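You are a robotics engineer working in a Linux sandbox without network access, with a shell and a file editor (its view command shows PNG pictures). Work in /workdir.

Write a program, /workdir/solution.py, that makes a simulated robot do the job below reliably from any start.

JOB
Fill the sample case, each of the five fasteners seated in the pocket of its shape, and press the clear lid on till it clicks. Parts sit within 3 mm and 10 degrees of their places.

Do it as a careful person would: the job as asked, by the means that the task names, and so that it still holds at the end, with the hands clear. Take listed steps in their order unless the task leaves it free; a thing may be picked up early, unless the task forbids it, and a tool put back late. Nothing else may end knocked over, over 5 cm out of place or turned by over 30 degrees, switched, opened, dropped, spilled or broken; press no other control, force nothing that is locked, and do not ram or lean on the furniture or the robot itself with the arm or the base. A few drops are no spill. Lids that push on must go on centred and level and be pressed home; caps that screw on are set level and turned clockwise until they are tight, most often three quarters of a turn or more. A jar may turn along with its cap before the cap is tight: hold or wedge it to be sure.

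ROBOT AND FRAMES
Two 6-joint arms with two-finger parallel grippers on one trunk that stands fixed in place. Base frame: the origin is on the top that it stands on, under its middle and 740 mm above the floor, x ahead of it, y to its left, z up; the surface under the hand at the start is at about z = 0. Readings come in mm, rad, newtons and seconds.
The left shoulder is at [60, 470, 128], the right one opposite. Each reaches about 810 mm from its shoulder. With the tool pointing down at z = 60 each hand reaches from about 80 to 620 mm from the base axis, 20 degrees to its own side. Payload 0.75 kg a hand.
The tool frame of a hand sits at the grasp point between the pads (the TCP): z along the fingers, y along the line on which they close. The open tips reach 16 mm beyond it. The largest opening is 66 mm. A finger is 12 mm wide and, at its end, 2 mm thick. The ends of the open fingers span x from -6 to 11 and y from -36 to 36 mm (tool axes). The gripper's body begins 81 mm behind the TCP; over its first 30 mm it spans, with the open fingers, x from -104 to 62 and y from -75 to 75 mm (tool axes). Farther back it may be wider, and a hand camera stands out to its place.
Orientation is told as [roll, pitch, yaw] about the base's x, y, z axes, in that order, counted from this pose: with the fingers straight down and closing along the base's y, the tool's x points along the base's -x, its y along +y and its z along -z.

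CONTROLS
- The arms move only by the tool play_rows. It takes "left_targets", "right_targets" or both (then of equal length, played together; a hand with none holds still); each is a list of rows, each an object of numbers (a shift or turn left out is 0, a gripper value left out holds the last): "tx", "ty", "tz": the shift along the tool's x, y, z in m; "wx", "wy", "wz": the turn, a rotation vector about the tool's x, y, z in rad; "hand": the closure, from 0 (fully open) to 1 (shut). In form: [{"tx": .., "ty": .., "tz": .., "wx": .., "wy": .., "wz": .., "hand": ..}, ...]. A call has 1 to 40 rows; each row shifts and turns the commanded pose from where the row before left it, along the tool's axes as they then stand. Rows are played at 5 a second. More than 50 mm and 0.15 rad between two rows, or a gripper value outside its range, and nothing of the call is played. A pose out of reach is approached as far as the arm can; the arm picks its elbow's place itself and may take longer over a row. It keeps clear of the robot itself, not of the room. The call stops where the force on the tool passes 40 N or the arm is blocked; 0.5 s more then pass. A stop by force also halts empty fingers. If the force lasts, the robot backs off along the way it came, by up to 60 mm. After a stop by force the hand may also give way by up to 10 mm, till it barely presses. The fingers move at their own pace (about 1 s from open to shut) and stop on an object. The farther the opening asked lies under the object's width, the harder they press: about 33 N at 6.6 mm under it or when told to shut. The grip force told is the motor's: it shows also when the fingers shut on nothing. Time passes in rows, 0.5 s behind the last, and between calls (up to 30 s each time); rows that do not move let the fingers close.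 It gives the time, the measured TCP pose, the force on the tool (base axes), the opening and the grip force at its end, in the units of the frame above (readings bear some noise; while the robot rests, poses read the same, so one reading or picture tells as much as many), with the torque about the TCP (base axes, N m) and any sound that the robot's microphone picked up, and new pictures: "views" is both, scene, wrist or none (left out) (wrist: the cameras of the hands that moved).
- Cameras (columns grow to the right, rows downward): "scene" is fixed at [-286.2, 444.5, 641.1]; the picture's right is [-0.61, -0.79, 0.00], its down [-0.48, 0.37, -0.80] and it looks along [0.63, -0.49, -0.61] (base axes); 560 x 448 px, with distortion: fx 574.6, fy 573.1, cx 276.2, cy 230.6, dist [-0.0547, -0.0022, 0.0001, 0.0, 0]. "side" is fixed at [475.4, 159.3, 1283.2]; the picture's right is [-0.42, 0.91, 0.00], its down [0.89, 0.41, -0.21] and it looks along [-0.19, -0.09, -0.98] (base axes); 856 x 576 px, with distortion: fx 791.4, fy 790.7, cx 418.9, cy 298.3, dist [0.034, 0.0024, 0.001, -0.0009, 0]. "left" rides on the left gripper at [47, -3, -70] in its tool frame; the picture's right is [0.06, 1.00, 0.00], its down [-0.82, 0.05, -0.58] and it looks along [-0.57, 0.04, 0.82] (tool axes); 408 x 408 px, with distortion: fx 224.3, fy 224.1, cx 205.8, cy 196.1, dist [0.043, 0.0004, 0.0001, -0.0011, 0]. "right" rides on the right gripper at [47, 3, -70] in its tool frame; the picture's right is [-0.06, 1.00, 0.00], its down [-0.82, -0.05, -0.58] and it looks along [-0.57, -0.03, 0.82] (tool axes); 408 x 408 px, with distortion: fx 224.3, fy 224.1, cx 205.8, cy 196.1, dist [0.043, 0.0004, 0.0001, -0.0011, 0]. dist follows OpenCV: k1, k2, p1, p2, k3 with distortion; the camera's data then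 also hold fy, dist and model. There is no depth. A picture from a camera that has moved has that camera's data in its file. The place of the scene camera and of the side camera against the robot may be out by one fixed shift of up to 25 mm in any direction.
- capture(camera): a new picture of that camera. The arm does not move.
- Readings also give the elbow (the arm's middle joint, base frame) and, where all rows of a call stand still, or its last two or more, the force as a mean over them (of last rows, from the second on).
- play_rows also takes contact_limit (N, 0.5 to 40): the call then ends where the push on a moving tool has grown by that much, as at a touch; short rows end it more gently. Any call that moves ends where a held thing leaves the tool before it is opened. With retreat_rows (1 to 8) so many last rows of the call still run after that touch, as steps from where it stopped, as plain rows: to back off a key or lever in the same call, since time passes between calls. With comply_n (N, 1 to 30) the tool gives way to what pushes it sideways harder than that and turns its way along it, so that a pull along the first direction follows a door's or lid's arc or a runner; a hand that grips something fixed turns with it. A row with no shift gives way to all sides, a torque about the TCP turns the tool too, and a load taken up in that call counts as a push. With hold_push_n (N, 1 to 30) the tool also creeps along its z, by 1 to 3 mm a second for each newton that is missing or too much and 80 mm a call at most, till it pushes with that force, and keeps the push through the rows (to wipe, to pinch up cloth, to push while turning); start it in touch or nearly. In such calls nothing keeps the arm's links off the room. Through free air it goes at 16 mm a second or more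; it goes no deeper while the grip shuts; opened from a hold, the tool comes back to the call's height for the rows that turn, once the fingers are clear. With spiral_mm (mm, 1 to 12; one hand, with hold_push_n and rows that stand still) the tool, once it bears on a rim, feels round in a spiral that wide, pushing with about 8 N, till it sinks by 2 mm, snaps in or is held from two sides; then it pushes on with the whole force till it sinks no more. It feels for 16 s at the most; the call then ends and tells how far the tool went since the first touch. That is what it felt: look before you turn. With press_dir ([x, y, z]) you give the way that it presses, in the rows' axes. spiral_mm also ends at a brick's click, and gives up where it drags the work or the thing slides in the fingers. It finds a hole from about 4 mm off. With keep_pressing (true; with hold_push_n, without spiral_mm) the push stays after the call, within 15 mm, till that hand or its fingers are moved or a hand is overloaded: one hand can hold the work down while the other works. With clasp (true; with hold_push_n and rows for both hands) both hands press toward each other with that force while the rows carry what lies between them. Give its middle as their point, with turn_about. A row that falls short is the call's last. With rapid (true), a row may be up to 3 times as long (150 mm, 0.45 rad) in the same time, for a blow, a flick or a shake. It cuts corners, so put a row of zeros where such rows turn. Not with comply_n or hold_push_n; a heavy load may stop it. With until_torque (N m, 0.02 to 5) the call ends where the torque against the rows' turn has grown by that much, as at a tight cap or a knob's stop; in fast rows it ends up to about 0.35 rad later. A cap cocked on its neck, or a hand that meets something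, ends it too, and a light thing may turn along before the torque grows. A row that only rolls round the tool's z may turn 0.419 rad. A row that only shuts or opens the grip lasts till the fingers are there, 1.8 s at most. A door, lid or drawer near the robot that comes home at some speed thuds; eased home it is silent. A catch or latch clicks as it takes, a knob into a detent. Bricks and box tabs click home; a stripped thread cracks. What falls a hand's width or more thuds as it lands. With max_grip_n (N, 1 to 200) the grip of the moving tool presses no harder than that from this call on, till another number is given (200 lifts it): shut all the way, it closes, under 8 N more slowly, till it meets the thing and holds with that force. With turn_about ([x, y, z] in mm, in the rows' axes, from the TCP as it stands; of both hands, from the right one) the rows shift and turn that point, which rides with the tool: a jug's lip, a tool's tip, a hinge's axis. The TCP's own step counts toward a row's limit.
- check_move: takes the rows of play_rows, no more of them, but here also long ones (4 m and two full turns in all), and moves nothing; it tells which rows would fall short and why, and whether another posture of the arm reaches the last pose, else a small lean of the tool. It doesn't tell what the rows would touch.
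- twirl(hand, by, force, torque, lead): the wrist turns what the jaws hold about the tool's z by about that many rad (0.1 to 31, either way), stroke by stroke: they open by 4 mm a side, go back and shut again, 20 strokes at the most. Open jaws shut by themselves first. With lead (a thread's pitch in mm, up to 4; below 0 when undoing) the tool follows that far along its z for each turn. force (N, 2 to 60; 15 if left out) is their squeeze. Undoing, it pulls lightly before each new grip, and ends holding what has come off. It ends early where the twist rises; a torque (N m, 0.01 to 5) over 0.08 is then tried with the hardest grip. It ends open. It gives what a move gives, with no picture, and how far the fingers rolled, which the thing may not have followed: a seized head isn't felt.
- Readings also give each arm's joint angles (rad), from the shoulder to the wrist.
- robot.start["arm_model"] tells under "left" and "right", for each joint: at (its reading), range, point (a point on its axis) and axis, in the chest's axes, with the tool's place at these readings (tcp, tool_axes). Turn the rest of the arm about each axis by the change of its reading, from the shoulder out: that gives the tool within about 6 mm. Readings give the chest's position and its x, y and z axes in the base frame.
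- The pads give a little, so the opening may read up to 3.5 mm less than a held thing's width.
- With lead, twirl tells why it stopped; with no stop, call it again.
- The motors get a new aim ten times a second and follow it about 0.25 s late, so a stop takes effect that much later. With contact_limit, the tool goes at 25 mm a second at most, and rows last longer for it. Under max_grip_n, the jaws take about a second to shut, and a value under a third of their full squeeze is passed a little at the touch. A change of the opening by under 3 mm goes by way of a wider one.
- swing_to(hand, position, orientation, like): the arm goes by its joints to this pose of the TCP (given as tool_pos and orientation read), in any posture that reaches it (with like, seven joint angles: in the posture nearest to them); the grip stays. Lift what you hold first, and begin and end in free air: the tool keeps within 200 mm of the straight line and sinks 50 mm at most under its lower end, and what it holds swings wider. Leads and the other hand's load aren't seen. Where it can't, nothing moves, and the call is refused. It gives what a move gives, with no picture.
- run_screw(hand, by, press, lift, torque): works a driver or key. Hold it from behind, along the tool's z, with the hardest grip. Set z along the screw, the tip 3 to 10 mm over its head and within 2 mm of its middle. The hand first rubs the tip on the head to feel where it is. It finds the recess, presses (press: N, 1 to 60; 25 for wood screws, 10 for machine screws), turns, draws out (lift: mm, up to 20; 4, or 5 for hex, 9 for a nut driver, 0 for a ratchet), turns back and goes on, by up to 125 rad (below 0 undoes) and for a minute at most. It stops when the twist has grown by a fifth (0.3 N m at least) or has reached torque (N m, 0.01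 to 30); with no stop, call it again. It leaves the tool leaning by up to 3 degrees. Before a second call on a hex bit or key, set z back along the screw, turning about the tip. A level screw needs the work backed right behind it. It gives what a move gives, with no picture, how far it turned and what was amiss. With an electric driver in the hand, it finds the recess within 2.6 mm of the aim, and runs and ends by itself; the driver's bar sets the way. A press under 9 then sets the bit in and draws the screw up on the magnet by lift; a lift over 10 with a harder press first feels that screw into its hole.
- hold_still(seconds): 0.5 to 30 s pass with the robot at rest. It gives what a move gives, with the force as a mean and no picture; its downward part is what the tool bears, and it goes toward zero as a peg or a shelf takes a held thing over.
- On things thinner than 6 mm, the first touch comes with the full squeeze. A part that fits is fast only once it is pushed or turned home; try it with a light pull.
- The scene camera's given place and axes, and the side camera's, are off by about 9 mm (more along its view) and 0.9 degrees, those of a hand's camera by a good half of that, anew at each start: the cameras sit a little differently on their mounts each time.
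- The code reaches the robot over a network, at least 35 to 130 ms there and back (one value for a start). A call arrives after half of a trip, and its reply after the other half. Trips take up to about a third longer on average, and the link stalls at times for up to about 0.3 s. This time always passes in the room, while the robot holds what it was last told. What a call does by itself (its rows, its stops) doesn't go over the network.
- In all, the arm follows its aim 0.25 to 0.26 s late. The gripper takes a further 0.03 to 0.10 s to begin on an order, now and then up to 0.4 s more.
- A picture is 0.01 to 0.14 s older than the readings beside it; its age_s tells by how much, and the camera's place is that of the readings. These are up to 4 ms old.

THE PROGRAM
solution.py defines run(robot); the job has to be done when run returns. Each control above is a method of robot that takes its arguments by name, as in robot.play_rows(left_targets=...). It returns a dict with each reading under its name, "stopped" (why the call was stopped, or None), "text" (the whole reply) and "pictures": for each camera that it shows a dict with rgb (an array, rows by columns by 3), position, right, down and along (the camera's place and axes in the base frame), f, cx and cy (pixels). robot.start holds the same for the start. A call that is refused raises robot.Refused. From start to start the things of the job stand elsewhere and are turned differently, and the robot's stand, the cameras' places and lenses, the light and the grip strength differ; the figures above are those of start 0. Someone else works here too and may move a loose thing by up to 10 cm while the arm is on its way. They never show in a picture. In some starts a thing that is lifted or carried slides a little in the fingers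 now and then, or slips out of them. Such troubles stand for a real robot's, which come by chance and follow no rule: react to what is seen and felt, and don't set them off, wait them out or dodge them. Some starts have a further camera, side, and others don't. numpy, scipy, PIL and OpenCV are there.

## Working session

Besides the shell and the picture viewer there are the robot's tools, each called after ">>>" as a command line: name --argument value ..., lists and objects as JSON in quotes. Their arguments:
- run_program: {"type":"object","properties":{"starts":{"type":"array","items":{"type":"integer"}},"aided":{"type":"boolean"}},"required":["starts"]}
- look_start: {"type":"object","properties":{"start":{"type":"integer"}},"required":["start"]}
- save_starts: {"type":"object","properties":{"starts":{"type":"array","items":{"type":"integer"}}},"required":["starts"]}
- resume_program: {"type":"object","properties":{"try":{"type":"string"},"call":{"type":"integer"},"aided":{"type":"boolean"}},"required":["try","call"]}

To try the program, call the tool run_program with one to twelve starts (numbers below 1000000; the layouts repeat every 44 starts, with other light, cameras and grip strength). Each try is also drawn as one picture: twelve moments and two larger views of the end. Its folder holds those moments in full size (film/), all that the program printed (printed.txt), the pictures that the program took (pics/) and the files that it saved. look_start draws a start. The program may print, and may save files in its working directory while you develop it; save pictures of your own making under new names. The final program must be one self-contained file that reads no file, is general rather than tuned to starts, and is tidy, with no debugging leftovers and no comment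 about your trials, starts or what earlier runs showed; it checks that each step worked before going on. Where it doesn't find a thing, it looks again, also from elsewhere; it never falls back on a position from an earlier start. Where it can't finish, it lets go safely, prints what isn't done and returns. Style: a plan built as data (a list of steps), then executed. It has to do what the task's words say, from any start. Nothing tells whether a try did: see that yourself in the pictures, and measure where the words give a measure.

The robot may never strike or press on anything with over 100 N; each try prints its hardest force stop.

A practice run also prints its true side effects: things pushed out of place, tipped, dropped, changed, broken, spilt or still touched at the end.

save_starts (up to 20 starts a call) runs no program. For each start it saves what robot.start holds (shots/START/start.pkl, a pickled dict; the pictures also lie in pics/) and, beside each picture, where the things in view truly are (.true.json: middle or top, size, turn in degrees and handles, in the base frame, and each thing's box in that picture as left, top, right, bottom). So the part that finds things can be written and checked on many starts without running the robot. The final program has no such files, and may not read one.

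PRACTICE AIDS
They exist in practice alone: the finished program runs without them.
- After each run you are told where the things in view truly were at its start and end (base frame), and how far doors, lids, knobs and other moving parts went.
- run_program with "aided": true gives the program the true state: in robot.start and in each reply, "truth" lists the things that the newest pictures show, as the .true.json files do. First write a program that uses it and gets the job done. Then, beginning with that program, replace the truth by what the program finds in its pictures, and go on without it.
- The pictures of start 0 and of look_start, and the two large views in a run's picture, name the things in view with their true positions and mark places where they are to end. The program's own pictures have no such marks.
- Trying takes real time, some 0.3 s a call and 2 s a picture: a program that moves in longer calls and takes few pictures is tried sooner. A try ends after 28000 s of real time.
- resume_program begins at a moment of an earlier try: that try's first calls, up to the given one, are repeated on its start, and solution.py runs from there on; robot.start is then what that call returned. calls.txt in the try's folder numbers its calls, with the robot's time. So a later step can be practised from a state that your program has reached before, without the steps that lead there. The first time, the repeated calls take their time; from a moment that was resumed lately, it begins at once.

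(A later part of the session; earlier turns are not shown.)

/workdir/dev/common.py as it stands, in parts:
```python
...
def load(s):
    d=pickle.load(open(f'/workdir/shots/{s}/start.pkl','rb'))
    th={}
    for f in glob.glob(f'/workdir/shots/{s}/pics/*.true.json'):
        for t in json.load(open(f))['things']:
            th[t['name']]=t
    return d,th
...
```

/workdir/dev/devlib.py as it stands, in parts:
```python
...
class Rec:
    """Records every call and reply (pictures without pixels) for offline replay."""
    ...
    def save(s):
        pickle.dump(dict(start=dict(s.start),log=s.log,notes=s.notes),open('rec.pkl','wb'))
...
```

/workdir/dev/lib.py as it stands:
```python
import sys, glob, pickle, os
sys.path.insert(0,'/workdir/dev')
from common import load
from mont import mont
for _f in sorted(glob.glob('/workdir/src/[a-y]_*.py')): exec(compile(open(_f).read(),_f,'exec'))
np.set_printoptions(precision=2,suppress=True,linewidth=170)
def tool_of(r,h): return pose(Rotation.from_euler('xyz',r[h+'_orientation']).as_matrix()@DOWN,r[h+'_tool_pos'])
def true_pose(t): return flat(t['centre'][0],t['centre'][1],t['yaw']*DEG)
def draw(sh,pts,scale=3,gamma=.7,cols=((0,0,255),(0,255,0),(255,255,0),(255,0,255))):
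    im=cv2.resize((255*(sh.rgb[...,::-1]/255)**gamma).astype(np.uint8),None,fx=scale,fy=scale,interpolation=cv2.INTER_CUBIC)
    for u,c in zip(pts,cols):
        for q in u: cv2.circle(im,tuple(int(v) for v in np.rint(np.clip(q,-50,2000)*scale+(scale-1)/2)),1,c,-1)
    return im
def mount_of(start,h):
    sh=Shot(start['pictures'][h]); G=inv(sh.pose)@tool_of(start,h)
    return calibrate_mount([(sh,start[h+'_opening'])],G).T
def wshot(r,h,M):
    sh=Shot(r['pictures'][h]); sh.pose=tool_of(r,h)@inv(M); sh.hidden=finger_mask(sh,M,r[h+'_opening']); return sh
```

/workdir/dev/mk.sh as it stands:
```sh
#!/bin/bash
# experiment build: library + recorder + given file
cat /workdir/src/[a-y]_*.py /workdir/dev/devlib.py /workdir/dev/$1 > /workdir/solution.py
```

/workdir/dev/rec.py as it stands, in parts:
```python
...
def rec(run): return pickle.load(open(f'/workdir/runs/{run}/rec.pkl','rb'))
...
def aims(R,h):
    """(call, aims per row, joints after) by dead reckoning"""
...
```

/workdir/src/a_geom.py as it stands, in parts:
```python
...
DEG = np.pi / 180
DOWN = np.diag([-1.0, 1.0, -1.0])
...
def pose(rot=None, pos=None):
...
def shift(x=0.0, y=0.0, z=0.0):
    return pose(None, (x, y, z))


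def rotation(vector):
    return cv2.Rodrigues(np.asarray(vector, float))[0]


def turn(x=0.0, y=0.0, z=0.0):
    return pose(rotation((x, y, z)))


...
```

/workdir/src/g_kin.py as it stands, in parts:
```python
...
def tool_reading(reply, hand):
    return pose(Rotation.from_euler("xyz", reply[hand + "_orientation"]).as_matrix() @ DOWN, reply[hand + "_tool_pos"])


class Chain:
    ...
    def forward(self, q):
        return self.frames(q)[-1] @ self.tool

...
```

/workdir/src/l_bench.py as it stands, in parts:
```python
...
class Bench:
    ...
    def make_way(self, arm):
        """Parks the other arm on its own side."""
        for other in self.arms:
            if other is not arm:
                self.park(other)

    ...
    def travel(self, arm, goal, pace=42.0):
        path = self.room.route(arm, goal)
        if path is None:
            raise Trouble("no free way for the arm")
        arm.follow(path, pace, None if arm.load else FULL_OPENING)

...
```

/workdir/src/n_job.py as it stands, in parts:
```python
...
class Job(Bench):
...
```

```bash
cd /workdir && python - <<'E'
import sys; sys.path.insert(0,'/workdir/dev')
from rec import *
np.set_printoptions(precision=0,suppress=True,linewidth=170)
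R=rec('014_start39'); C,A=aims(R,'left')
for a,b in zip(A,A[1:]):
    if 232<=b[0]<=275 or b[0]%40==0:
        d=C.forward(b[1][-1])[:3,3]-C.forward(b[2])[:3,3]
        print(b[0],len(b[1]),'daim',(b[1][-1]-a[1][-1])*1e3,'lead',(b[1][-1]-b[2])*1e3,'xyz',np.round(d*10),'F',np.round(b[3]['left_ft_force']),'dt %.1f'%(b[3]['time']-a[3]['time']))
E
```

```text
40 5 daim [  8.   8.  15.  -0. -19.   9.] lead [-0. 10.  2.  1.  1.  1.] xyz [-10.   8. -29.] F [ 1. -1.  3.] dt 1.6
80 6 daim [ 20.  30.  55.  -1. -68.  15.] lead [-1.  9.  0.  1.  4. -2.] xyz [ -9.   9. -24.] F [0. 1. 3.] dt 1.8
120 2 daim [ -75.  -97.  -86.    5.  171. -195.] lead [ -1. -10. -19.   0.  11.  -1.] xyz [ 23. -17.  93.] F [-0. -1. -4.] dt 1.0
160 10 daim [ 5.  0. -5. -1.  8.  3.] lead [ 4.  6.  9.  1. -7.  6.] xyz [-26.   3. -49.] F [ 0. -1.  4.] dt 2.6
200 7 daim [ 16.  18.  64.  -5. -54.  18.] lead [ 9. 11.  2. -8.  5.  8.] xyz [-30.  -0. -48.] F [1. 1. 2.] dt 2.2
232 4 daim [  3.  32.  68.  -5. -96.   2.] lead [ 8.  7.  7. -8. -5.  6.] xyz [-23. -12. -56.] F [ 1. -1.  2.] dt 1.4
233 6 daim [  4.   8.  57.  -3. -55.   5.] lead [ 4.  6.  7. -2.  1. -1.] xyz [-29.   1. -50.] F [ 2. -1.  4.] dt 1.8
234 4 daim [ -3.   4.  12.   6. -11.  -7.] lead [ 1. -1. 17. -2. -7.  5.] xyz [-25.  19. -45.] F [-2.  0.  3.] dt 1.4
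235 5 daim [  66.   -7. -201.    1.  188. -474.] lead [  8. -11.  -6.  -2.   6.  -4.] xyz [-24. -23.  73.] F [-3.  3. -4.] dt 1.6
236 4 daim [ 24.   8.  83.  -2. -95.  12.] lead [ 7. -2.  9. -4. -8.  4.] xyz [-24. -16. -18.] F [ 2. -3.  3.] dt 1.4
237 7 daim [ 10.  20.  51.  -2. -61.  17.] lead [ 7. 12.  3. -4. -0. 10.] xyz [-27. -11. -67.] F [ 1. -1.  3.] dt 2.0
238 8 daim [ 6. 18.  6.  0. -9. 12.] lead [ 9.  3.  8. -3. -6.  8.] xyz [-35. -18. -39.] F [-2.  3.  2.] dt 2.2
239 4 daim [ -58.  -55. -124.    4.  159.  389.] lead [ -0. -26.  -4.  -1.   5.   5.] xyz [ -0.   6. 142.] F [ 1. -1. -5.] dt 1.4
240 3 daim [ 14.  -7.  84.  -1. -96.  19.] lead [  4. -26.  11.  -3.  -7.   6.] xyz [-17.  -3.  97.] F [ 9. -9.  0.] dt 1.2
241 5 daim [ 13.   9.  44.  -2. -50.  10.] lead [  7. -13.   8.  -3.   0.   4.] xyz [-31.  -8.  44.] F [ 7. -6.  1.] dt 1.6
242 8 daim [ 8. 17.  8. -0. -9.  3.] lead [ 7.  3.  5. -2. -1.  5.] xyz [-30. -13. -30.] F [-3.  3.  1.] dt 2.2
243 14 daim [  4.  19.   5.   1. -12.   5.] lead [ 4.  5. -1. -2.  3.  2.] xyz [-15.  -7. -20.] F [-4.  4.  0.] dt 3.4
244 3 daim [ -77.   32. -260.    2.  216. -345.] lead [ 6.  7. -6. -3.  5. -3.] xyz [-14. -23. -16.] F [-9.  8. -3.] dt 1.2
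245 4 daim [  20.    8.  112.   -3. -109.   11.] lead [ 2. 11.  4. -3.  2. -0.] xyz [-14.   8. -71.] F [ 2. -1.  4.] dt 1.4
246 5 daim [  4.  -2.  66.  -1. -52.  11.] lead [ 4.  1. 16. -4. -5.  4.] xyz [-33.  12. -54.] F [ 2. -1.  2.] dt 1.6
247 5 daim [  8. -14.  38.  -1. -28.  10.] lead [  3. -11.  12.  -4.  -4.   8.] xyz [-20.   5.  22.] F [ 5. -5.  2.] dt 1.6
248 6 daim [  3. -15.  12.   1. -13.   7.] lead [  5. -26.   6.  -2.   0.   4.] xyz [-18. -13. 112.] F [ 4. -5. -2.] dt 1.8
249 3 daim [ 91. -64. -80.   4. 141. 254.] lead [  2. -34.   7.   1.   4.   0.] xyz [-26.  12. 149.] F [ 1. -1. -5.] dt 1.1
250 3 daim [  2. -13.  92.   1. -96.   0.] lead [  4. -21.   6.   2.  -0.  -2.] xyz [-24.  -7.  88.] F [  9. -10.   2.] dt 1.2
251 10 daim [  2.  30.  45.   0. -68.  -2.] lead [ 2.  9. -1.  2.  4. -3.] xyz [-17.  -4. -43.] F [ 1. -1.  2.] dt 2.6
252 9 daim [-2. 30. -7.  1.  5. -2.] lead [ 4.  1. 13.  2. -4. -2.] xyz [-38.   3. -44.] F [ 2. -1.  3.] dt 2.4
253 10 daim [ 2. -8. 14. -0. -8.  1.] lead [  6.  -6.  19.   2. -10.  -1.] xyz [-42.   1. -25.] F [ 2. -3.  3.] dt 2.6
254 3 daim [-145.  -13. -189.   -2.  185.  138.] lead [  4. -23.  11.  -2.  -5.   7.] xyz [-23.  -3.  85.] F [-1.  1. -4.] dt 1.2
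255 3 daim [   4.   -4.   98.   -2. -106.    7.] lead [  5. -26.  21.  -5. -12.   2.] xyz [-28.   2.  66.] F [10. -8.  1.] dt 1.2
256 5 daim [  1.   9.  46.  -3. -54.  -5.] lead [  5. -15.  11.  -6.  -7.  -1.] xyz [-15.  -5.  43.] F [ 8. -6.  2.] dt 1.6
257 6 daim [ -0.  15.   2.  -1. -12.  -3.] lead [ 4.  2.  6. -5.  0. -5.] xyz [-20.   2. -26.] F [ 3. -2.  3.] dt 1.9
258 4 daim [ -39.  -55.  -88.    6.  149. -415.] lead [  4. -26.  -1.  -5.   1.   1.] xyz [ -8.  -7. 132.] F [ 1. -0. -3.] dt 1.4
259 3 daim [  20.   -5.   85.   -4. -100.   17.] lead [  9. -26.  17. -10. -10.   7.] xyz [-31.  -8.  80.] F [ 9. -7.  1.] dt 1.2
260 6 daim [ 15.  12.  53.  -6. -57.  16.] lead [  8. -11.   1. -11.   5.   6.] xyz [-20.  -8.  53.] F [ 8. -6.  0.] dt 1.8
261 7 daim [ 5. 20. -4. -1. -2.  5.] lead [ 7.  8. -5. -4.  5.  2.] xyz [-16. -22. -25.] F [-5.  4.  0.] dt 2.0
262 3 daim [  55.  -24. -137.   11.  160.  275.] lead [  3. -19. -10.  -1.  11.   6.] xyz [-10.  -8. 123.] F [-0.  0. -4.] dt 1.3
263 3 daim [ 17.   2.  75.  -1. -89.  20.] lead [  6. -15.  22.  -2. -10.   3.] xyz [-38.   6.   9.] F [ 5. -3.  2.] dt 1.2
264 7 daim [ 12.  13.  60.  -1. -59.   6.] lead [ 8.  1.  2. -5.  8.  5.] xyz [-36.  -5. -11.] F [ 3. -4.  2.] dt 2.0
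265 6 daim [ 8. 20. -8. -2.  2.  7.] lead [ 4.  7. -6. -3.  9.  2.] xyz [-15.  -7. -19.] F [-6.  5. -1.] dt 1.8
266 6 daim [ 0.  9. -1.  2. -8.  1.] lead [ 4.  4. -3. -2. -0.  1.] xyz [ -8. -18. -11.] F [-6.  7.  0.] dt 1.8
267 3 daim [-129.  -15. -175.    3.  174. -140.] lead [  4. -20. -12.  -4.  11.  -2.] xyz [ -4. -10. 140.] F [ 0. -1. -4.] dt 1.2
268 3 daim [ 17. -13.  96.  -4. -98.  11.] lead [  6. -25.   7.  -6.   1.   3.] xyz [-26.  -5. 104.] F [10. -8.  0.] dt 1.2
269 5 daim [ 12.  -9.  70.  -2. -57.  14.] lead [  7. -24.   9.  -6.   3.   4.] xyz [-33.  -4.  94.] F [10. -7. -1.] dt 1.6
270 6 daim [  6.  -3.  26.   0. -20.   7.] lead [  7. -23.  11.  -6.   0.   3.] xyz [-31.  -5.  84.] F [ 4. -4. -2.] dt 1.7
271 7 daim [  4.  -1.  17.   0. -16.   3.] lead [  6. -23.  20.  -6. -10.   1.] xyz [-31.   3.  53.] F [ 5. -5. -0.] dt 2.0
272 3 daim [  41.   11. -185.    6.  181.  313.] lead [  5. -15. -12.  -3.  13.   5.] xyz [-12. -12. 110.] F [-2.  1. -4.] dt 1.2
273 3 daim [  5.   5.  74.  -3. -88.   5.] lead [ 5. -7. 13. -4. -7.  3.] xyz [-24.  -1.  -3.] F [ 4. -4.  3.] dt 1.3
274 12 daim [  0.  24.  72.  -1. -83.  -2.] lead [ 3.  5.  8. -3.  3. -1.] xyz [-30.  12. -50.] F [ 1. -1.  3.] dt 3.0
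275 10 daim [-2. 13. -5.  1. 10. -4.] lead [ 6.  5.  6. -2.  3.  1.] xyz [-36.  -5. -40.] F [ 2. -1.  4.] dt 2.6
280 5 daim [  3.  11.   1.   0. -11.   5.] lead [10.  4. 12. -6. -4.  5.] xyz [-46. -11. -58.] F [ 0. -1.  3.] dt 1.6
320 9 daim [ -1.  17.  59.  -5. -74.  -7.] lead [ 5. -8.  5. -9.  3. -1.] xyz [-19.   4.  26.] F [ 6. -4.  2.] dt 2.4
360 4 daim [ 17.  28.  71.  -3. -91.   6.] lead [ 4. 13.  0.  3.  0. -5.] xyz [-23. -16. -72.] F [0. 0. 2.] dt 1.5
400 2 daim [ -74.  -19. -183.   52.  198. -161.] lead [ 11. -12. -25.  -5.  17.   5.] xyz [-26. -54. 143.] F [-0.  0. -4.] dt 1.0
440 8 daim [  3.  24.  54.  -3. -56.   8.] lead [ 5. 10. -6. -2.  7. -3.] xyz [-20. -18. -42.] F [ 1. -2.  3.] dt 2.2
```

```bash
cd /workdir && cat > dev/e10.py <<'E'
def run(robot):
    R=Rec(robot); J=Job(R); arm=J.arms[0]; out=[]
    J.make_way(arm)
    az=-45*DEG; r=380; B=rotation((0,0,az))
    goal=shift(60+r*np.cos(az),470+r*np.sin(az),100)@turn(z=az)@pose(DOWN)
    def P(): return B.T@(tool_reading(R.last,'left')[:3,3]-goal[:3,3])
    J.travel(arm,goal)
    for axis,sign in (('ty',1),('tx',-1),('tz',1)):
        for size,n in ((0.3,1),(1.0,1),(0.2,5),(0.05,1)):
            R.play_rows(left_targets=[{axis:-sign*0.004}]*5+[{}]+[{axis:sign*0.002}]*5); ps=[P()]
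            for k in range(14):
                R.play_rows(left_targets=[{axis:sign*size/1000}]*n); ps.append(P())
            out.append((axis,size,n,np.array(ps)))
            R.play_rows(left_targets=[{axis:sign*(10-14*size*n)/1000}])
    for amp,n in ((20,2),(20,10),(5,2)):
        ps=[]
        for k in range(12):
            R.play_rows(left_targets=[{'tz':-amp/n/1000}]*n+[{}]+[{'tz':amp/n/1000}]*n); ps.append(P())
        out.append(('cycle',amp,n,np.array(ps)))
    pickle.dump(out,open('out.pkl','wb')); R.save()
E
bash dev/mk.sh e10.py
```

```text
(no output)
```

>>> run_program --starts '[39]' --aided true

```text
start 39: the program ran to its end; ended at 305 s after 229 calls; force stops 0; side effects: none; picture: runs/015_start39/film.png
truly, at the start (base frame, mm): sample case middle [280.0, 261.0, 11.0], turned -94.0 degrees; two-hole stopper middle [197.0, 31.0, 7.0], turned 29.0 degrees; ball stopper middle [414.0, 125.0, 11.0], turned -75.0 degrees; wheel stopper middle [162.0, 285.0, 7.0], turned 36.0 degrees; strap buckle middle [266.0, 56.0, 7.0], turned -7.0 degrees; cube stopper middle [143.0, 172.0, 11.0], turned 136.0 degrees; case lid middle [450.0, 270.0, 25.0], turned 74.0 degrees; spool middle [305.0, -550.0, 29.0], turned -90.0 degrees; dispenser foot middle [325.0, -380.0, 49.0], turned -90.0 degrees; empty spool middle [415.0, -620.0, 29.0], turned -90.0 degrees; leaflet middle [604.0, -380.0, 133.0], turned -90.0 degrees; scrap tray middle [335.0, -180.0, 13.0], turned -90.0 degrees; stock carton middle [655.0, 250.0, 50.0], turned -93.0 degrees; stock carton middle [645.0, 520.0, 60.0], turned -88.0 degrees
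truly, at the end (base frame, mm): sample case middle [280.0, 261.0, 11.0], turned -94.0 degrees; two-hole stopper middle [197.0, 31.0, 7.0], turned 29.0 degrees; ball stopper middle [414.0, 125.0, 11.0], turned -75.0 degrees; wheel stopper middle [162.0, 285.0, 7.0], turned 36.0 degrees; strap buckle middle [266.0, 56.0, 7.0], turned -7.0 degrees; cube stopper middle [143.0, 172.0, 11.0], turned 136.0 degrees; case lid middle [450.0, 270.0, 25.0], turned 74.0 degrees; spool middle [305.0, -550.0, 29.0], turned -90.0 degrees; dispenser foot middle [325.0, -380.0, 49.0], turned -90.0 degrees; empty spool middle [415.0, -620.0, 29.0], turned -90.0 degrees; leaflet middle [604.0, -380.0, 133.0], turned -90.0 degrees; stock carton middle [655.0, 250.0, 50.0], turned -93.0 degrees; scrap tray middle [335.0, -180.0, 13.0], turned -90.0 degrees
```

```bash
cd /workdir && python - <<'E'
import pickle,numpy as np
np.set_printoptions(precision=1,suppress=True,linewidth=200)
for a,s,n,ps in pickle.load(open('runs/015_start39/out.pkl','rb')):
    d=ps-ps[0]; print(a,s,n)
    for k,nm in enumerate(('rad','tan','z')): print('    ',nm,' '.join('%5.1f'%v for v in d[1:,k]))
E
```

```text
ty 0.3 1
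     rad   0.0  -0.1  -0.2  -0.3  -0.2  -0.3  -0.3  -0.3  -0.4  -0.2  -0.2  -0.2  -0.2  -0.2
     tan   0.0   0.6   0.8   0.7   2.5   2.5   2.5   2.5   2.5   3.2   3.2   3.2   3.9   3.9
     z   0.0   0.0  -0.3  -0.4  -0.6  -0.7  -0.8  -0.9  -1.0  -0.8  -0.9  -1.0  -1.0  -1.1
ty 1.0 1
     rad  -0.0  -0.4  -0.3  -0.5  -0.5   0.0  -0.1  -0.2  -0.3  -0.1  -0.1  -0.1   0.0  -0.1
     tan   0.6   0.9   2.7   3.6   4.3   5.7   6.3   8.3   9.2  10.0  10.7  11.2  11.7  13.5
     z   0.0   0.1  -0.3  -0.4  -0.5  -0.3  -0.2  -0.4  -0.2  -0.1   0.1   0.1  -0.2   0.0
ty 0.2 5
     rad   0.1   0.1   0.2   0.2   0.2  -0.1   0.3   0.4   0.2   0.3  -0.0   0.1   0.1   0.1
     tan   2.3   2.3   3.5   4.6   5.3   6.0   7.2   8.0   9.7   9.9  11.5  12.9  13.2  13.5
     z  -0.1  -0.1  -0.2  -0.2  -0.2  -0.2  -0.3  -0.3  -0.4  -0.5  -0.3  -0.5  -0.6  -0.6
ty 0.05 1
     rad  -0.0  -0.0  -0.0   0.1   0.3   0.4   0.6   0.6   0.6   0.6   0.6   0.6   0.5   0.5
     tan   0.1   0.1   0.3   0.4   1.1   1.8   2.0   2.0   2.0   2.3   2.3   2.3   2.3   2.3
     z   0.0   0.0   0.0   0.0  -0.2  -0.2  -0.2  -0.2  -0.2  -0.1  -0.1  -0.1  -0.1  -0.1
tx 0.3 1
     rad   0.1   0.6   0.8   1.1   1.6   1.7   2.2   2.4   3.3   3.4   4.1   4.2   4.3   4.5
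     tan  -0.0   0.2   0.2   0.4   0.4   0.4   0.4   0.3   0.4   0.4   0.4   0.5   0.5   0.5
     z   0.1  -0.2  -0.1  -0.5  -1.0  -0.9  -1.4  -1.2  -0.9  -0.8  -0.5  -0.6  -0.5  -0.5
tx 1.0 1
     rad   1.6   2.3   3.5   4.2   4.9   7.2   8.1   9.3  10.3  11.1  12.4  12.9  14.5  15.6
     tan   0.1  -0.2  -0.0  -0.0   0.1  -0.0  -0.1   0.1   0.1   0.1   0.1   0.1   0.1   0.2
     z   0.8   1.3   0.4   0.8   0.0   0.8   0.7   1.2   0.9   1.4   1.4   0.3   0.5   0.7
tx 0.2 5
     rad   1.6   3.0   3.3   4.2   5.4   6.3   7.9   8.2   9.5   9.8  11.2  12.5  14.0  14.2
     tan  -0.2  -0.3  -0.3  -0.4  -0.3  -0.2  -0.3  -0.3  -0.4  -0.4  -0.3  -0.4  -0.4  -0.4
     z   0.0   0.1  -0.2  -0.8   0.3  -0.3  -0.1  -0.3   0.5  -0.1  -1.3  -1.6  -0.2   0.0
tx 0.05 1
     rad   0.3   0.4   0.6   0.7   0.7   0.8   0.9   1.0   1.1   1.2   1.3   1.3   1.3   1.3
     tan  -0.0  -0.0   0.0  -0.0  -0.1  -0.1  -0.1  -0.1  -0.1  -0.1  -0.1  -0.1  -0.1  -0.1
     z   0.0   0.1   0.0   0.1   0.2   0.3   0.3   0.1   0.0   0.0   0.1   0.1   0.1   0.1
tz 0.3 1
     rad  -0.1   0.0  -0.1  -0.2  -0.4  -0.1  -0.1  -0.3  -0.3  -0.1  -0.3  -0.3   0.2   0.2
     tan  -0.0   0.0  -0.0  -0.1  -0.1  -0.1  -0.0  -0.0  -0.0  -0.0  -0.0  -0.0  -0.2  -0.2
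     z  -0.1  -0.6  -0.8  -0.9  -1.0  -1.1  -1.2  -1.3  -1.4  -1.5  -1.6  -1.7  -2.0  -2.2
tz 1.0 1
     rad   0.0  -0.0   0.1  -0.5  -0.6  -0.2  -0.6  -0.4  -0.4  -0.0  -0.4   0.1  -0.3  -0.3
     tan   0.0   0.1   0.1  -0.1  -0.0  -0.1  -0.1  -0.0   0.1   0.1   0.1   0.1   0.1  -0.0
     z  -0.2  -0.7  -1.0  -1.9  -2.1  -2.2  -4.0  -4.1  -5.2  -5.7  -7.1  -8.8  -9.3 -10.7
tz 0.2 5
     rad  -0.1   0.4   0.7   0.8   0.6   0.2   1.1   1.0   1.1  -0.1   0.1   1.1   0.5   0.8
     tan   0.1   0.1  -0.0   0.1   0.1  -0.1   0.1  -0.0   0.2   0.3   0.1   0.2   0.1   0.2
     z  -0.1  -0.2  -0.9  -1.7  -2.1  -2.2  -2.3  -3.1  -5.1  -6.6  -7.5  -7.9  -8.8  -9.5
tz 0.05 1
     rad  -0.1  -0.2  -0.3  -0.1  -0.2  -0.3  -0.3  -0.3  -0.3  -0.1  -0.2  -0.2  -0.3  -0.3
     tan   0.1   0.1   0.0  -0.0  -0.1   0.0   0.0   0.0   0.0   0.1   0.1   0.1   0.1   0.1
     z  -0.1  -0.2  -0.3  -0.3  -0.4  -0.4  -0.5  -0.5  -0.5  -0.9  -0.9  -1.0  -1.0  -1.1
cycle 20 2
     rad  -0.3  -1.2  -1.0  -0.6  -1.1  -1.4  -0.4  -0.7  -1.3   1.6   0.1
     tan   0.1   0.1   0.0   0.0  -0.1  -0.7  -0.7  -0.3  -0.3  -0.1  -0.4
     z  -0.8  -2.2  -1.0  -1.0  -1.1  -1.6  -0.8  -1.6  -1.9  -1.3  -0.7
cycle 20 10
     rad   0.4   0.5  -0.1   1.0  -0.2  -0.4  -0.4   0.5  -0.1   0.4   0.6
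     tan   0.1   0.1   0.1   0.0  -0.1  -0.1   0.0  -0.1  -0.1  -0.8  -0.6
     z  -0.9  -0.1  -0.6  -0.3   0.2  -0.3   0.1  -0.7  -0.8   0.4   0.3
cycle 5 2
     rad   0.0  -0.4  -0.6  -0.1  -0.1  -0.1  -0.3  -0.2  -0.3  -0.5  -0.6
     tan   0.4   0.4   0.7   0.8   0.8   0.8   0.7   0.8   0.8   0.8   0.8
     z  -0.2  -0.2  -0.9  -0.9  -1.0  -1.1  -1.1  -1.2  -1.3  -1.3  -2.0
```

```bash
cd /workdir && wc -l src/* && cat src/a_geom.py src/b_shot.py src/c_fingers.py
```

```text
  133 src/a_geom.py
  131 src/b_shot.py
   59 src/c_fingers.py
  101 src/d_case.py
   90 src/e_parts.py
   41 src/f_lid.py
   13 src/f_solids.py
   66 src/g_kin.py
   65 src/h_world.py
  149 src/i_arm.py
  103 src/j_room.py
   83 src/k_spot.py
  193 src/l_bench.py
   72 src/m_grips.py
   46 src/n_job.py
 1345 total
import numpy as np
import cv2
from scipy import ndimage
from scipy.spatial.transform import Rotation

DEG = np.pi / 180
DOWN = np.diag([-1.0, 1.0, -1.0])
HANDS = ("left", "right")


# ---------------------------------------------------------------- poses (4 x 4 matrices, mm and rad)

def pose(rot=None, pos=None):
    out = np.eye(4)
    if rot is not None:
        out[:3, :3] = rot
    if pos is not None:
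        out[:3, 3] = pos
    return out


def shift(x=0.0, y=0.0, z=0.0):
    return pose(None, (x, y, z))


def rotation(vector):
    return cv2.Rodrigues(np.asarray(vector, float))[0]


def turn(x=0.0, y=0.0, z=0.0):
    return pose(rotation((x, y, z)))


def flat(x, y, yaw=0.0, z=0.0):
    return pose(rotation((0, 0, yaw)), (x, y, z))


def inv(T):
    return pose(T[:3, :3].T, -T[:3, :3].T @ T[:3, 3])


def from_vector(v):
    """Pose from three shifts and a rotation vector."""
    return pose(rotation(v[3:]), v[:3])


def to_vector(T):
    return np.r_[T[:3, 3], Rotation.from_matrix(T[:3, :3]).as_rotvec()]


def apply(T, points):
    return np.asarray(points, float) @ T[:3, :3].T + T[:3, 3]


def adjoint(T):
    """Carries a small motion (shift, turn) from the frame T into its parent frame."""
    x, y, z = T[:3, 3]
    out = np.zeros((6, 6))
    out[:3, :3] = out[3:, 3:] = T[:3, :3]
    out[:3, 3:] = np.array([[0, -z, y], [z, 0, -x], [-y, x, 0]]) @ T[:3, :3]
    return out


def spread(shifts, turns, frame=None):
    """Covariance of a small motion, from standard deviations (mm, degrees) along the axes of a frame."""
    cov = np.diag(np.r_[np.broadcast_to(shifts, 3), np.broadcast_to(turns, 3) * DEG] ** 2)
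    return cov if frame is None else adjoint(frame) @ cov @ adjoint(frame).T


def yaw_of(T):
    return np.arctan2(T[1, 0] - T[0, 1], T[0, 0] + T[1, 1])


def tilt_of(T):
    return np.arccos(np.clip(T[2, 2], -1, 1))


def wrap(angle, period=2 * np.pi):
    return (angle + period / 2) % period - period / 2


def unit(v):
    return v / np.maximum(np.linalg.norm(v, axis=-1, keepdims=True), 1e-9)


def at_height(xy, z):
    xy = np.asarray(xy, float)
    return np.concatenate([xy, np.broadcast_to(z, xy.shape[:-1])[..., None]], -1)


# ---------------------------------------------------------------- convex outlines (anticlockwise)

def oblong(a, b, cut):
    return np.array([(a, cut - b), (a, b - cut), (a - cut, b), (cut - a, b),
                     (-a, b - cut), (-a, cut - b), (cut - a, -b), (a - cut, -b)], float)


def disc(r, n=24):
    t = np.arange(n) * 2 * np.pi / n
    return r * np.c_[np.cos(t), np.sin(t)]


def stadium(a, b):
    t = np.linspace(-np.pi / 2, np.pi / 2, 9)
    half = np.c_[a - b + b * np.cos(t), b * np.sin(t)]
    return np.r_[half, -half]


def wedge(a, wide, narrow, cut, nick):
    slope = (wide - narrow) / (2 * a)
    half = np.array([(a, narrow - nick), (a - nick, narrow + nick * slope), (cut - a, wide - cut * slope), (-a, wide - cut)])
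    return np.r_[half, half[::-1] * (1, -1)]


def outside(outline, xy):
    """About how far points lie outside a convex outline; below zero inside it."""
    along = unit(np.roll(outline, -1, 0) - outline)
    normal = np.c_[along[:, 1], -along[:, 0]]
    return (np.asarray(xy)[..., :2] @ normal.T - (outline * normal).sum(1)).max(-1)


def along_outline(outline, spacing, shortest=0.0):
    """Points round an outline, and its direction at each."""
    points, directions = [], []
    for a, b in zip(outline, np.roll(outline, -1, 0)):
        length = np.linalg.norm(b - a)
        if length > shortest:
            n = max(1, int(length / spacing))
            points.append(a + (b - a) * ((np.arange(n) + 0.5) / n)[:, None])
            directions.append(np.tile((b - a) / length, (n, 1)))
    return np.concatenate(points), np.concatenate(directions)


# ---------------------------------------------------------------- pictures

class Shot:
    """One picture with its lens, the pose of its camera and the pixels that the fingers hide."""

    def __init__(self, picture):
        self.rgb = np.asarray(picture["rgb"], np.float32)
        self.grey = self.rgb.mean(2)
        self.size = np.array(self.grey.shape[::-1])
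        self.focal = np.array([picture["f"], picture.get("fy", picture["f"])], float)
        self.centre = np.array([picture["cx"], picture["cy"]], float)
        self.dist = np.array(picture.get("dist", np.zeros(5)), float)
        axes = np.array([picture["right"], picture["down"], picture["along"]], float).T
        self.pose = pose(Rotation.from_matrix(axes).as_matrix(), picture["position"])
        self.hidden = np.zeros(self.grey.shape, bool)

    def project(self, points):
        """Pixels of points in the camera's frame."""
        xy = np.clip(points[..., :2] / np.maximum(points[..., 2:], 1e-3), -2.0, 2.0)
        x, y = xy[..., 0], xy[..., 1]
        k1, k2, p1, p2, k3 = self.dist
        r2 = np.minimum(x * x + y * y, 2.5)
        gain = 1 + r2 * (k1 + r2 * (k2 + r2 * k3))
        bent = np.stack([x * gain + 2 * p1 * x * y + p2 * (r2 + 2 * x * x),
                         y * gain + p1 * (r2 + 2 * y * y) + 2 * p2 * x * y], -1)
        return bent * self.focal + self.centre

    def rays(self, pixels):
        """Directions in the camera's frame, with a depth of one."""
        bent = (np.asarray(pixels, float).reshape(-1, 1, 2) - self.centre) / self.focal
        return at_height(cv2.undistortPoints(bent, np.eye(3), self.dist)[:, 0], 1.0)

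    def on_plane(self, pixels, z):
        """Where the rays of pixels meet the level z of the base frame."""
        rays = self.rays(pixels) @ self.pose[:3, :3].T
        eye = self.pose[:3, 3]
        return eye + rays * ((z - eye[2]) / np.minimum(rays[:, 2:], -0.05))

    def shows(self, pixels, margin=1.0):
        inside = ((pixels >= margin) & (pixels <= self.size - 1 - margin)).all(-1)
        index = np.clip(np.rint(pixels), 0, self.size - 1).astype(int)
        return inside & ~self.hidden[index[..., 1], index[..., 0]]

    def top_view(self, image, frame, half, step):
        """The image redrawn on the plane z = 0 of a frame (rows along its y), and where that is known."""
        x, y = np.meshgrid(*(np.arange(-h, h + step / 2, step) for h in half))
        pixels = self.project(apply(inv(self.pose) @ frame, at_height(np.stack([x, y], -1), 0.0)))
        return sample(image, pixels), self.shows(pixels)


def sample(image, pixels):
    if pixels.size == 0:
        return np.zeros(pixels.shape[:-1] + image.shape[2:], np.float32)
    pixels = pixels.astype(np.float32)
    return cv2.remap(image, pixels[..., 0], pixels[..., 1], cv2.INTER_LINEAR, borderMode=cv2.BORDER_REPLICATE)


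def profiles(image, pixels, normals, steps):
    """The image across an edge at each pixel, smoothed along the edge."""
    across = pixels[:, None] + steps[None, :, None] * normals[:, None]
    side = (normals[:, ::-1] * (1, -1))[:, None]
    return sum(sample(image, across + k * side) for k in (-1, 0, 1)) / 3


def peaks(score, steps, reach):
    """Place and height of each row's peak; of two peaks the one nearer the middle is favoured."""
    top = np.zeros(score.shape, bool)
    top[:, 1:-1] = (score[:, 1:-1] >= score[:, :-2]) & (score[:, 1:-1] > score[:, 2:])
    top &= np.abs(steps) <= reach
    best = np.where(top, score * (1 - 0.5 * (steps / reach) ** 2), -np.inf).argmax(1).clip(1, len(steps) - 2)
    rows = np.arange(len(score))
    a, b, c = score[rows, best - 1], score[rows, best], score[rows, best + 1]
    nudge = 0.5 * (a - c) / np.minimum(a - 2 * b + c, -1e-6)
    return steps[best] + np.clip(nudge, -1, 1) * (steps[1] - steps[0]), np.where(top[rows, best], b, 0.0)


def find_steps(image, pixels, normals, reach, least):
    """Offsets along the normals at which the image rises most, and whether it rises enough."""
    steps = np.arange(-reach - 2, reach + 2.01, 0.25)
    slope = 4 * ndimage.gaussian_filter1d(profiles(image, pixels, normals, steps), 2.5, axis=1, order=1)
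    offset, height = peaks(slope, steps, reach)
    return offset, height > least


def image_normals(shot, T, points, directions, outward):
    """Pixels of edge points, and the edges' normals in the picture, on the side of the outward vectors."""
    pixels = shot.project(apply(T, points))
    along = unit(shot.project(apply(T, points + 0.1 * directions)) - pixels)
    normals = along[:, ::-1] * (1, -1)
    side = ((shot.project(apply(T, points + 0.1 * outward)) - pixels) * normals).sum(1)
    return pixels, normals * np.where(side < 0, -1, 1)[:, None]


class Fit:
    """A fitted pose, with its covariance (in its own frame) and how many edge points bear it out."""

    def __init__(self, T, cov, good, sought):
        self.T, self.cov, self.good = T, cov, good
        self.share = good / max(sought, 1)


def fit_pose(views, guess, cov, reaches, start=None, noise=1.0):
    """Fits a model's pose to edges, against a guess with a covariance.

    A view is (shot, the guess's parent frame as seen from the camera, match), where
    match(shot, T, reach) gives model points, their edges' normals, the pixels found and which were found.
    """
    T = guess if start is None else start
    prior = np.linalg.inv(cov)
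    info, good, sought = prior, 0, 0
    for reach in reaches:
        found = [(shot, frame, *match(shot, frame @ T, reach)) for shot, frame, match in views]
        sought = sum(len(item[5]) for item in found)
        scale = max(0.35 * reach, 0.5)
        for _ in range(3):
            rows, errors = [], []
            for shot, frame, points, normals, pixels, ok in found:
                points, normals, seen_from = points[ok], normals[ok], frame @ T
                here = shot.project(apply(seen_from, points))
                slopes = np.stack([((shot.project(apply(seen_from, points + 0.01 * axis)) - here) * normals).sum(1)
                                   for axis in np.eye(3)], 1) / 0.01
                rows.append(np.c_[slopes, np.cross(points, slopes)])
                errors.append(((pixels[ok] - here) * normals).sum(1))
            rows, errors = np.concatenate(rows), np.concatenate(errors)
            weights = 1 / (1 + (errors / scale) ** 2) ** 2 / (noise * max(1.0, scale)) ** 2
            info = prior + rows.T @ (rows * weights[:, None])
            T = T @ from_vector(np.linalg.solve(info, rows.T @ (weights * errors) - prior @ to_vector(inv(guess) @ T)))
            good = int((np.abs(errors) < 0.8).sum())
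    return Fit(T, np.linalg.inv(info), good, sought)


# ---------------------------------------------------------------- the fingers as their camera sees them

TIP_Z = 16.0
PAD_X = 3.8
# The outline of a finger: where each edge starts (y from the pad), its way, its outer side and its length.
FINGER_EDGES = (((-1.1, -0.1, TIP_Z), (1.0, 0.0, 0.0), (0.0, -1.0, 0.0), 9.5),
                ((-1.1, -0.1, TIP_Z), (-0.367, 0.103, -1.0), (-0.3, -1.0, 0.0), 48.0),
                ((8.7, 2.2, TIP_Z), (0.202, 0.429, -1.0), (1.0, 0.0, 0.4), 34.0))


def finger_edges(opening):
    points, directions, outward = [], [], []
    for side in (-1, 1):
        mirror = np.array([1, side, 1])
        for start, way, out, length in FINGER_EDGES:
            steps = np.arange(1.5, length - 1, 1.2)[:, None]
            points.append((np.add(start, (0, opening / 2, 0)) + steps * way) * mirror)
            directions.append(np.tile(unit(mirror * way), (len(steps), 1)))
            outward.append(np.tile(mirror * out, (len(steps), 1)))
    return [np.concatenate(v) for v in (points, directions, outward)]


def finger_mask(shot, tool, opening, margin=3):
    """The pixels that the fingers hide; tool is the tool's pose in the camera's frame."""
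    mask = np.zeros(shot.grey.shape, np.uint8)
    _, (inner, inner_way, _, _), (outer, outer_way, _, _) = FINGER_EDGES
    steps = np.linspace(0, 62, 12)[:, None]
    border = np.r_[(outer + steps * outer_way)[::-1], [(8.8, -0.1, TIP_Z)], inner + steps * inner_way]
    for side in (-1, 1):
        pixels = shot.project(apply(tool, (border + (0, opening / 2, 0)) * (1, side, 1)))
        far = shot.centre[0] + side * 2000
        pixels = np.r_[pixels, [(pixels[-1, 0], 2000), (far, 2000), (far, pixels[0, 1])]]
        cv2.fillPoly(mask, [np.rint(pixels).astype(np.int32)], 1)
    return cv2.dilate(mask, cv2.getStructuringElement(cv2.MORPH_ELLIPSE, (2 * margin + 1,) * 2)) > 0


def calibrate_mount(looks, given):
    """The tool's pose in the camera's frame, from pictures of the fingers: (shot, opening) pairs."""
    shifts = np.stack(np.meshgrid(*[np.arange(-20, 20.1, 1.5)] * 3), -1).reshape(-1, 3)
    score, views = 0, []
    for shot, opening in looks:
        points, directions, outward = finger_edges(opening)
        near = np.flatnonzero(points[:, 2] > -10)[::2]
        _, normals = image_normals(shot, given, points[near], directions[near], outward[near])
        pixels = shot.project(apply(given, points[near] + shifts[:, None]))
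        light = np.log(cv2.GaussianBlur(shot.grey, (0, 0), 1.5) + 10)
        score = score + np.minimum(sample(light, pixels + 2.5 * normals) - sample(light, pixels - 2.5 * normals), 0.5).mean(1)

        def match(shot, T, reach, edges=(points, directions, outward)):
            pixels, normals = image_normals(shot, T, *edges)
            seen = shot.shows(pixels, reach + 2)
            offset, ok = find_steps(shot.grey, pixels[seen], normals[seen], reach, 4.0)
            return edges[0][seen], normals[seen], pixels[seen] + offset[:, None] * normals[seen], ok

        views.append((shot, np.eye(4), match))
    cov = spread((3.5, 3.5, 6.5), 0.4, inv(given))
    return fit_pose(views, given, cov, (8, 6, 4, 3, 2), given @ shift(*shifts[score.argmax()]), noise=0.6)
```

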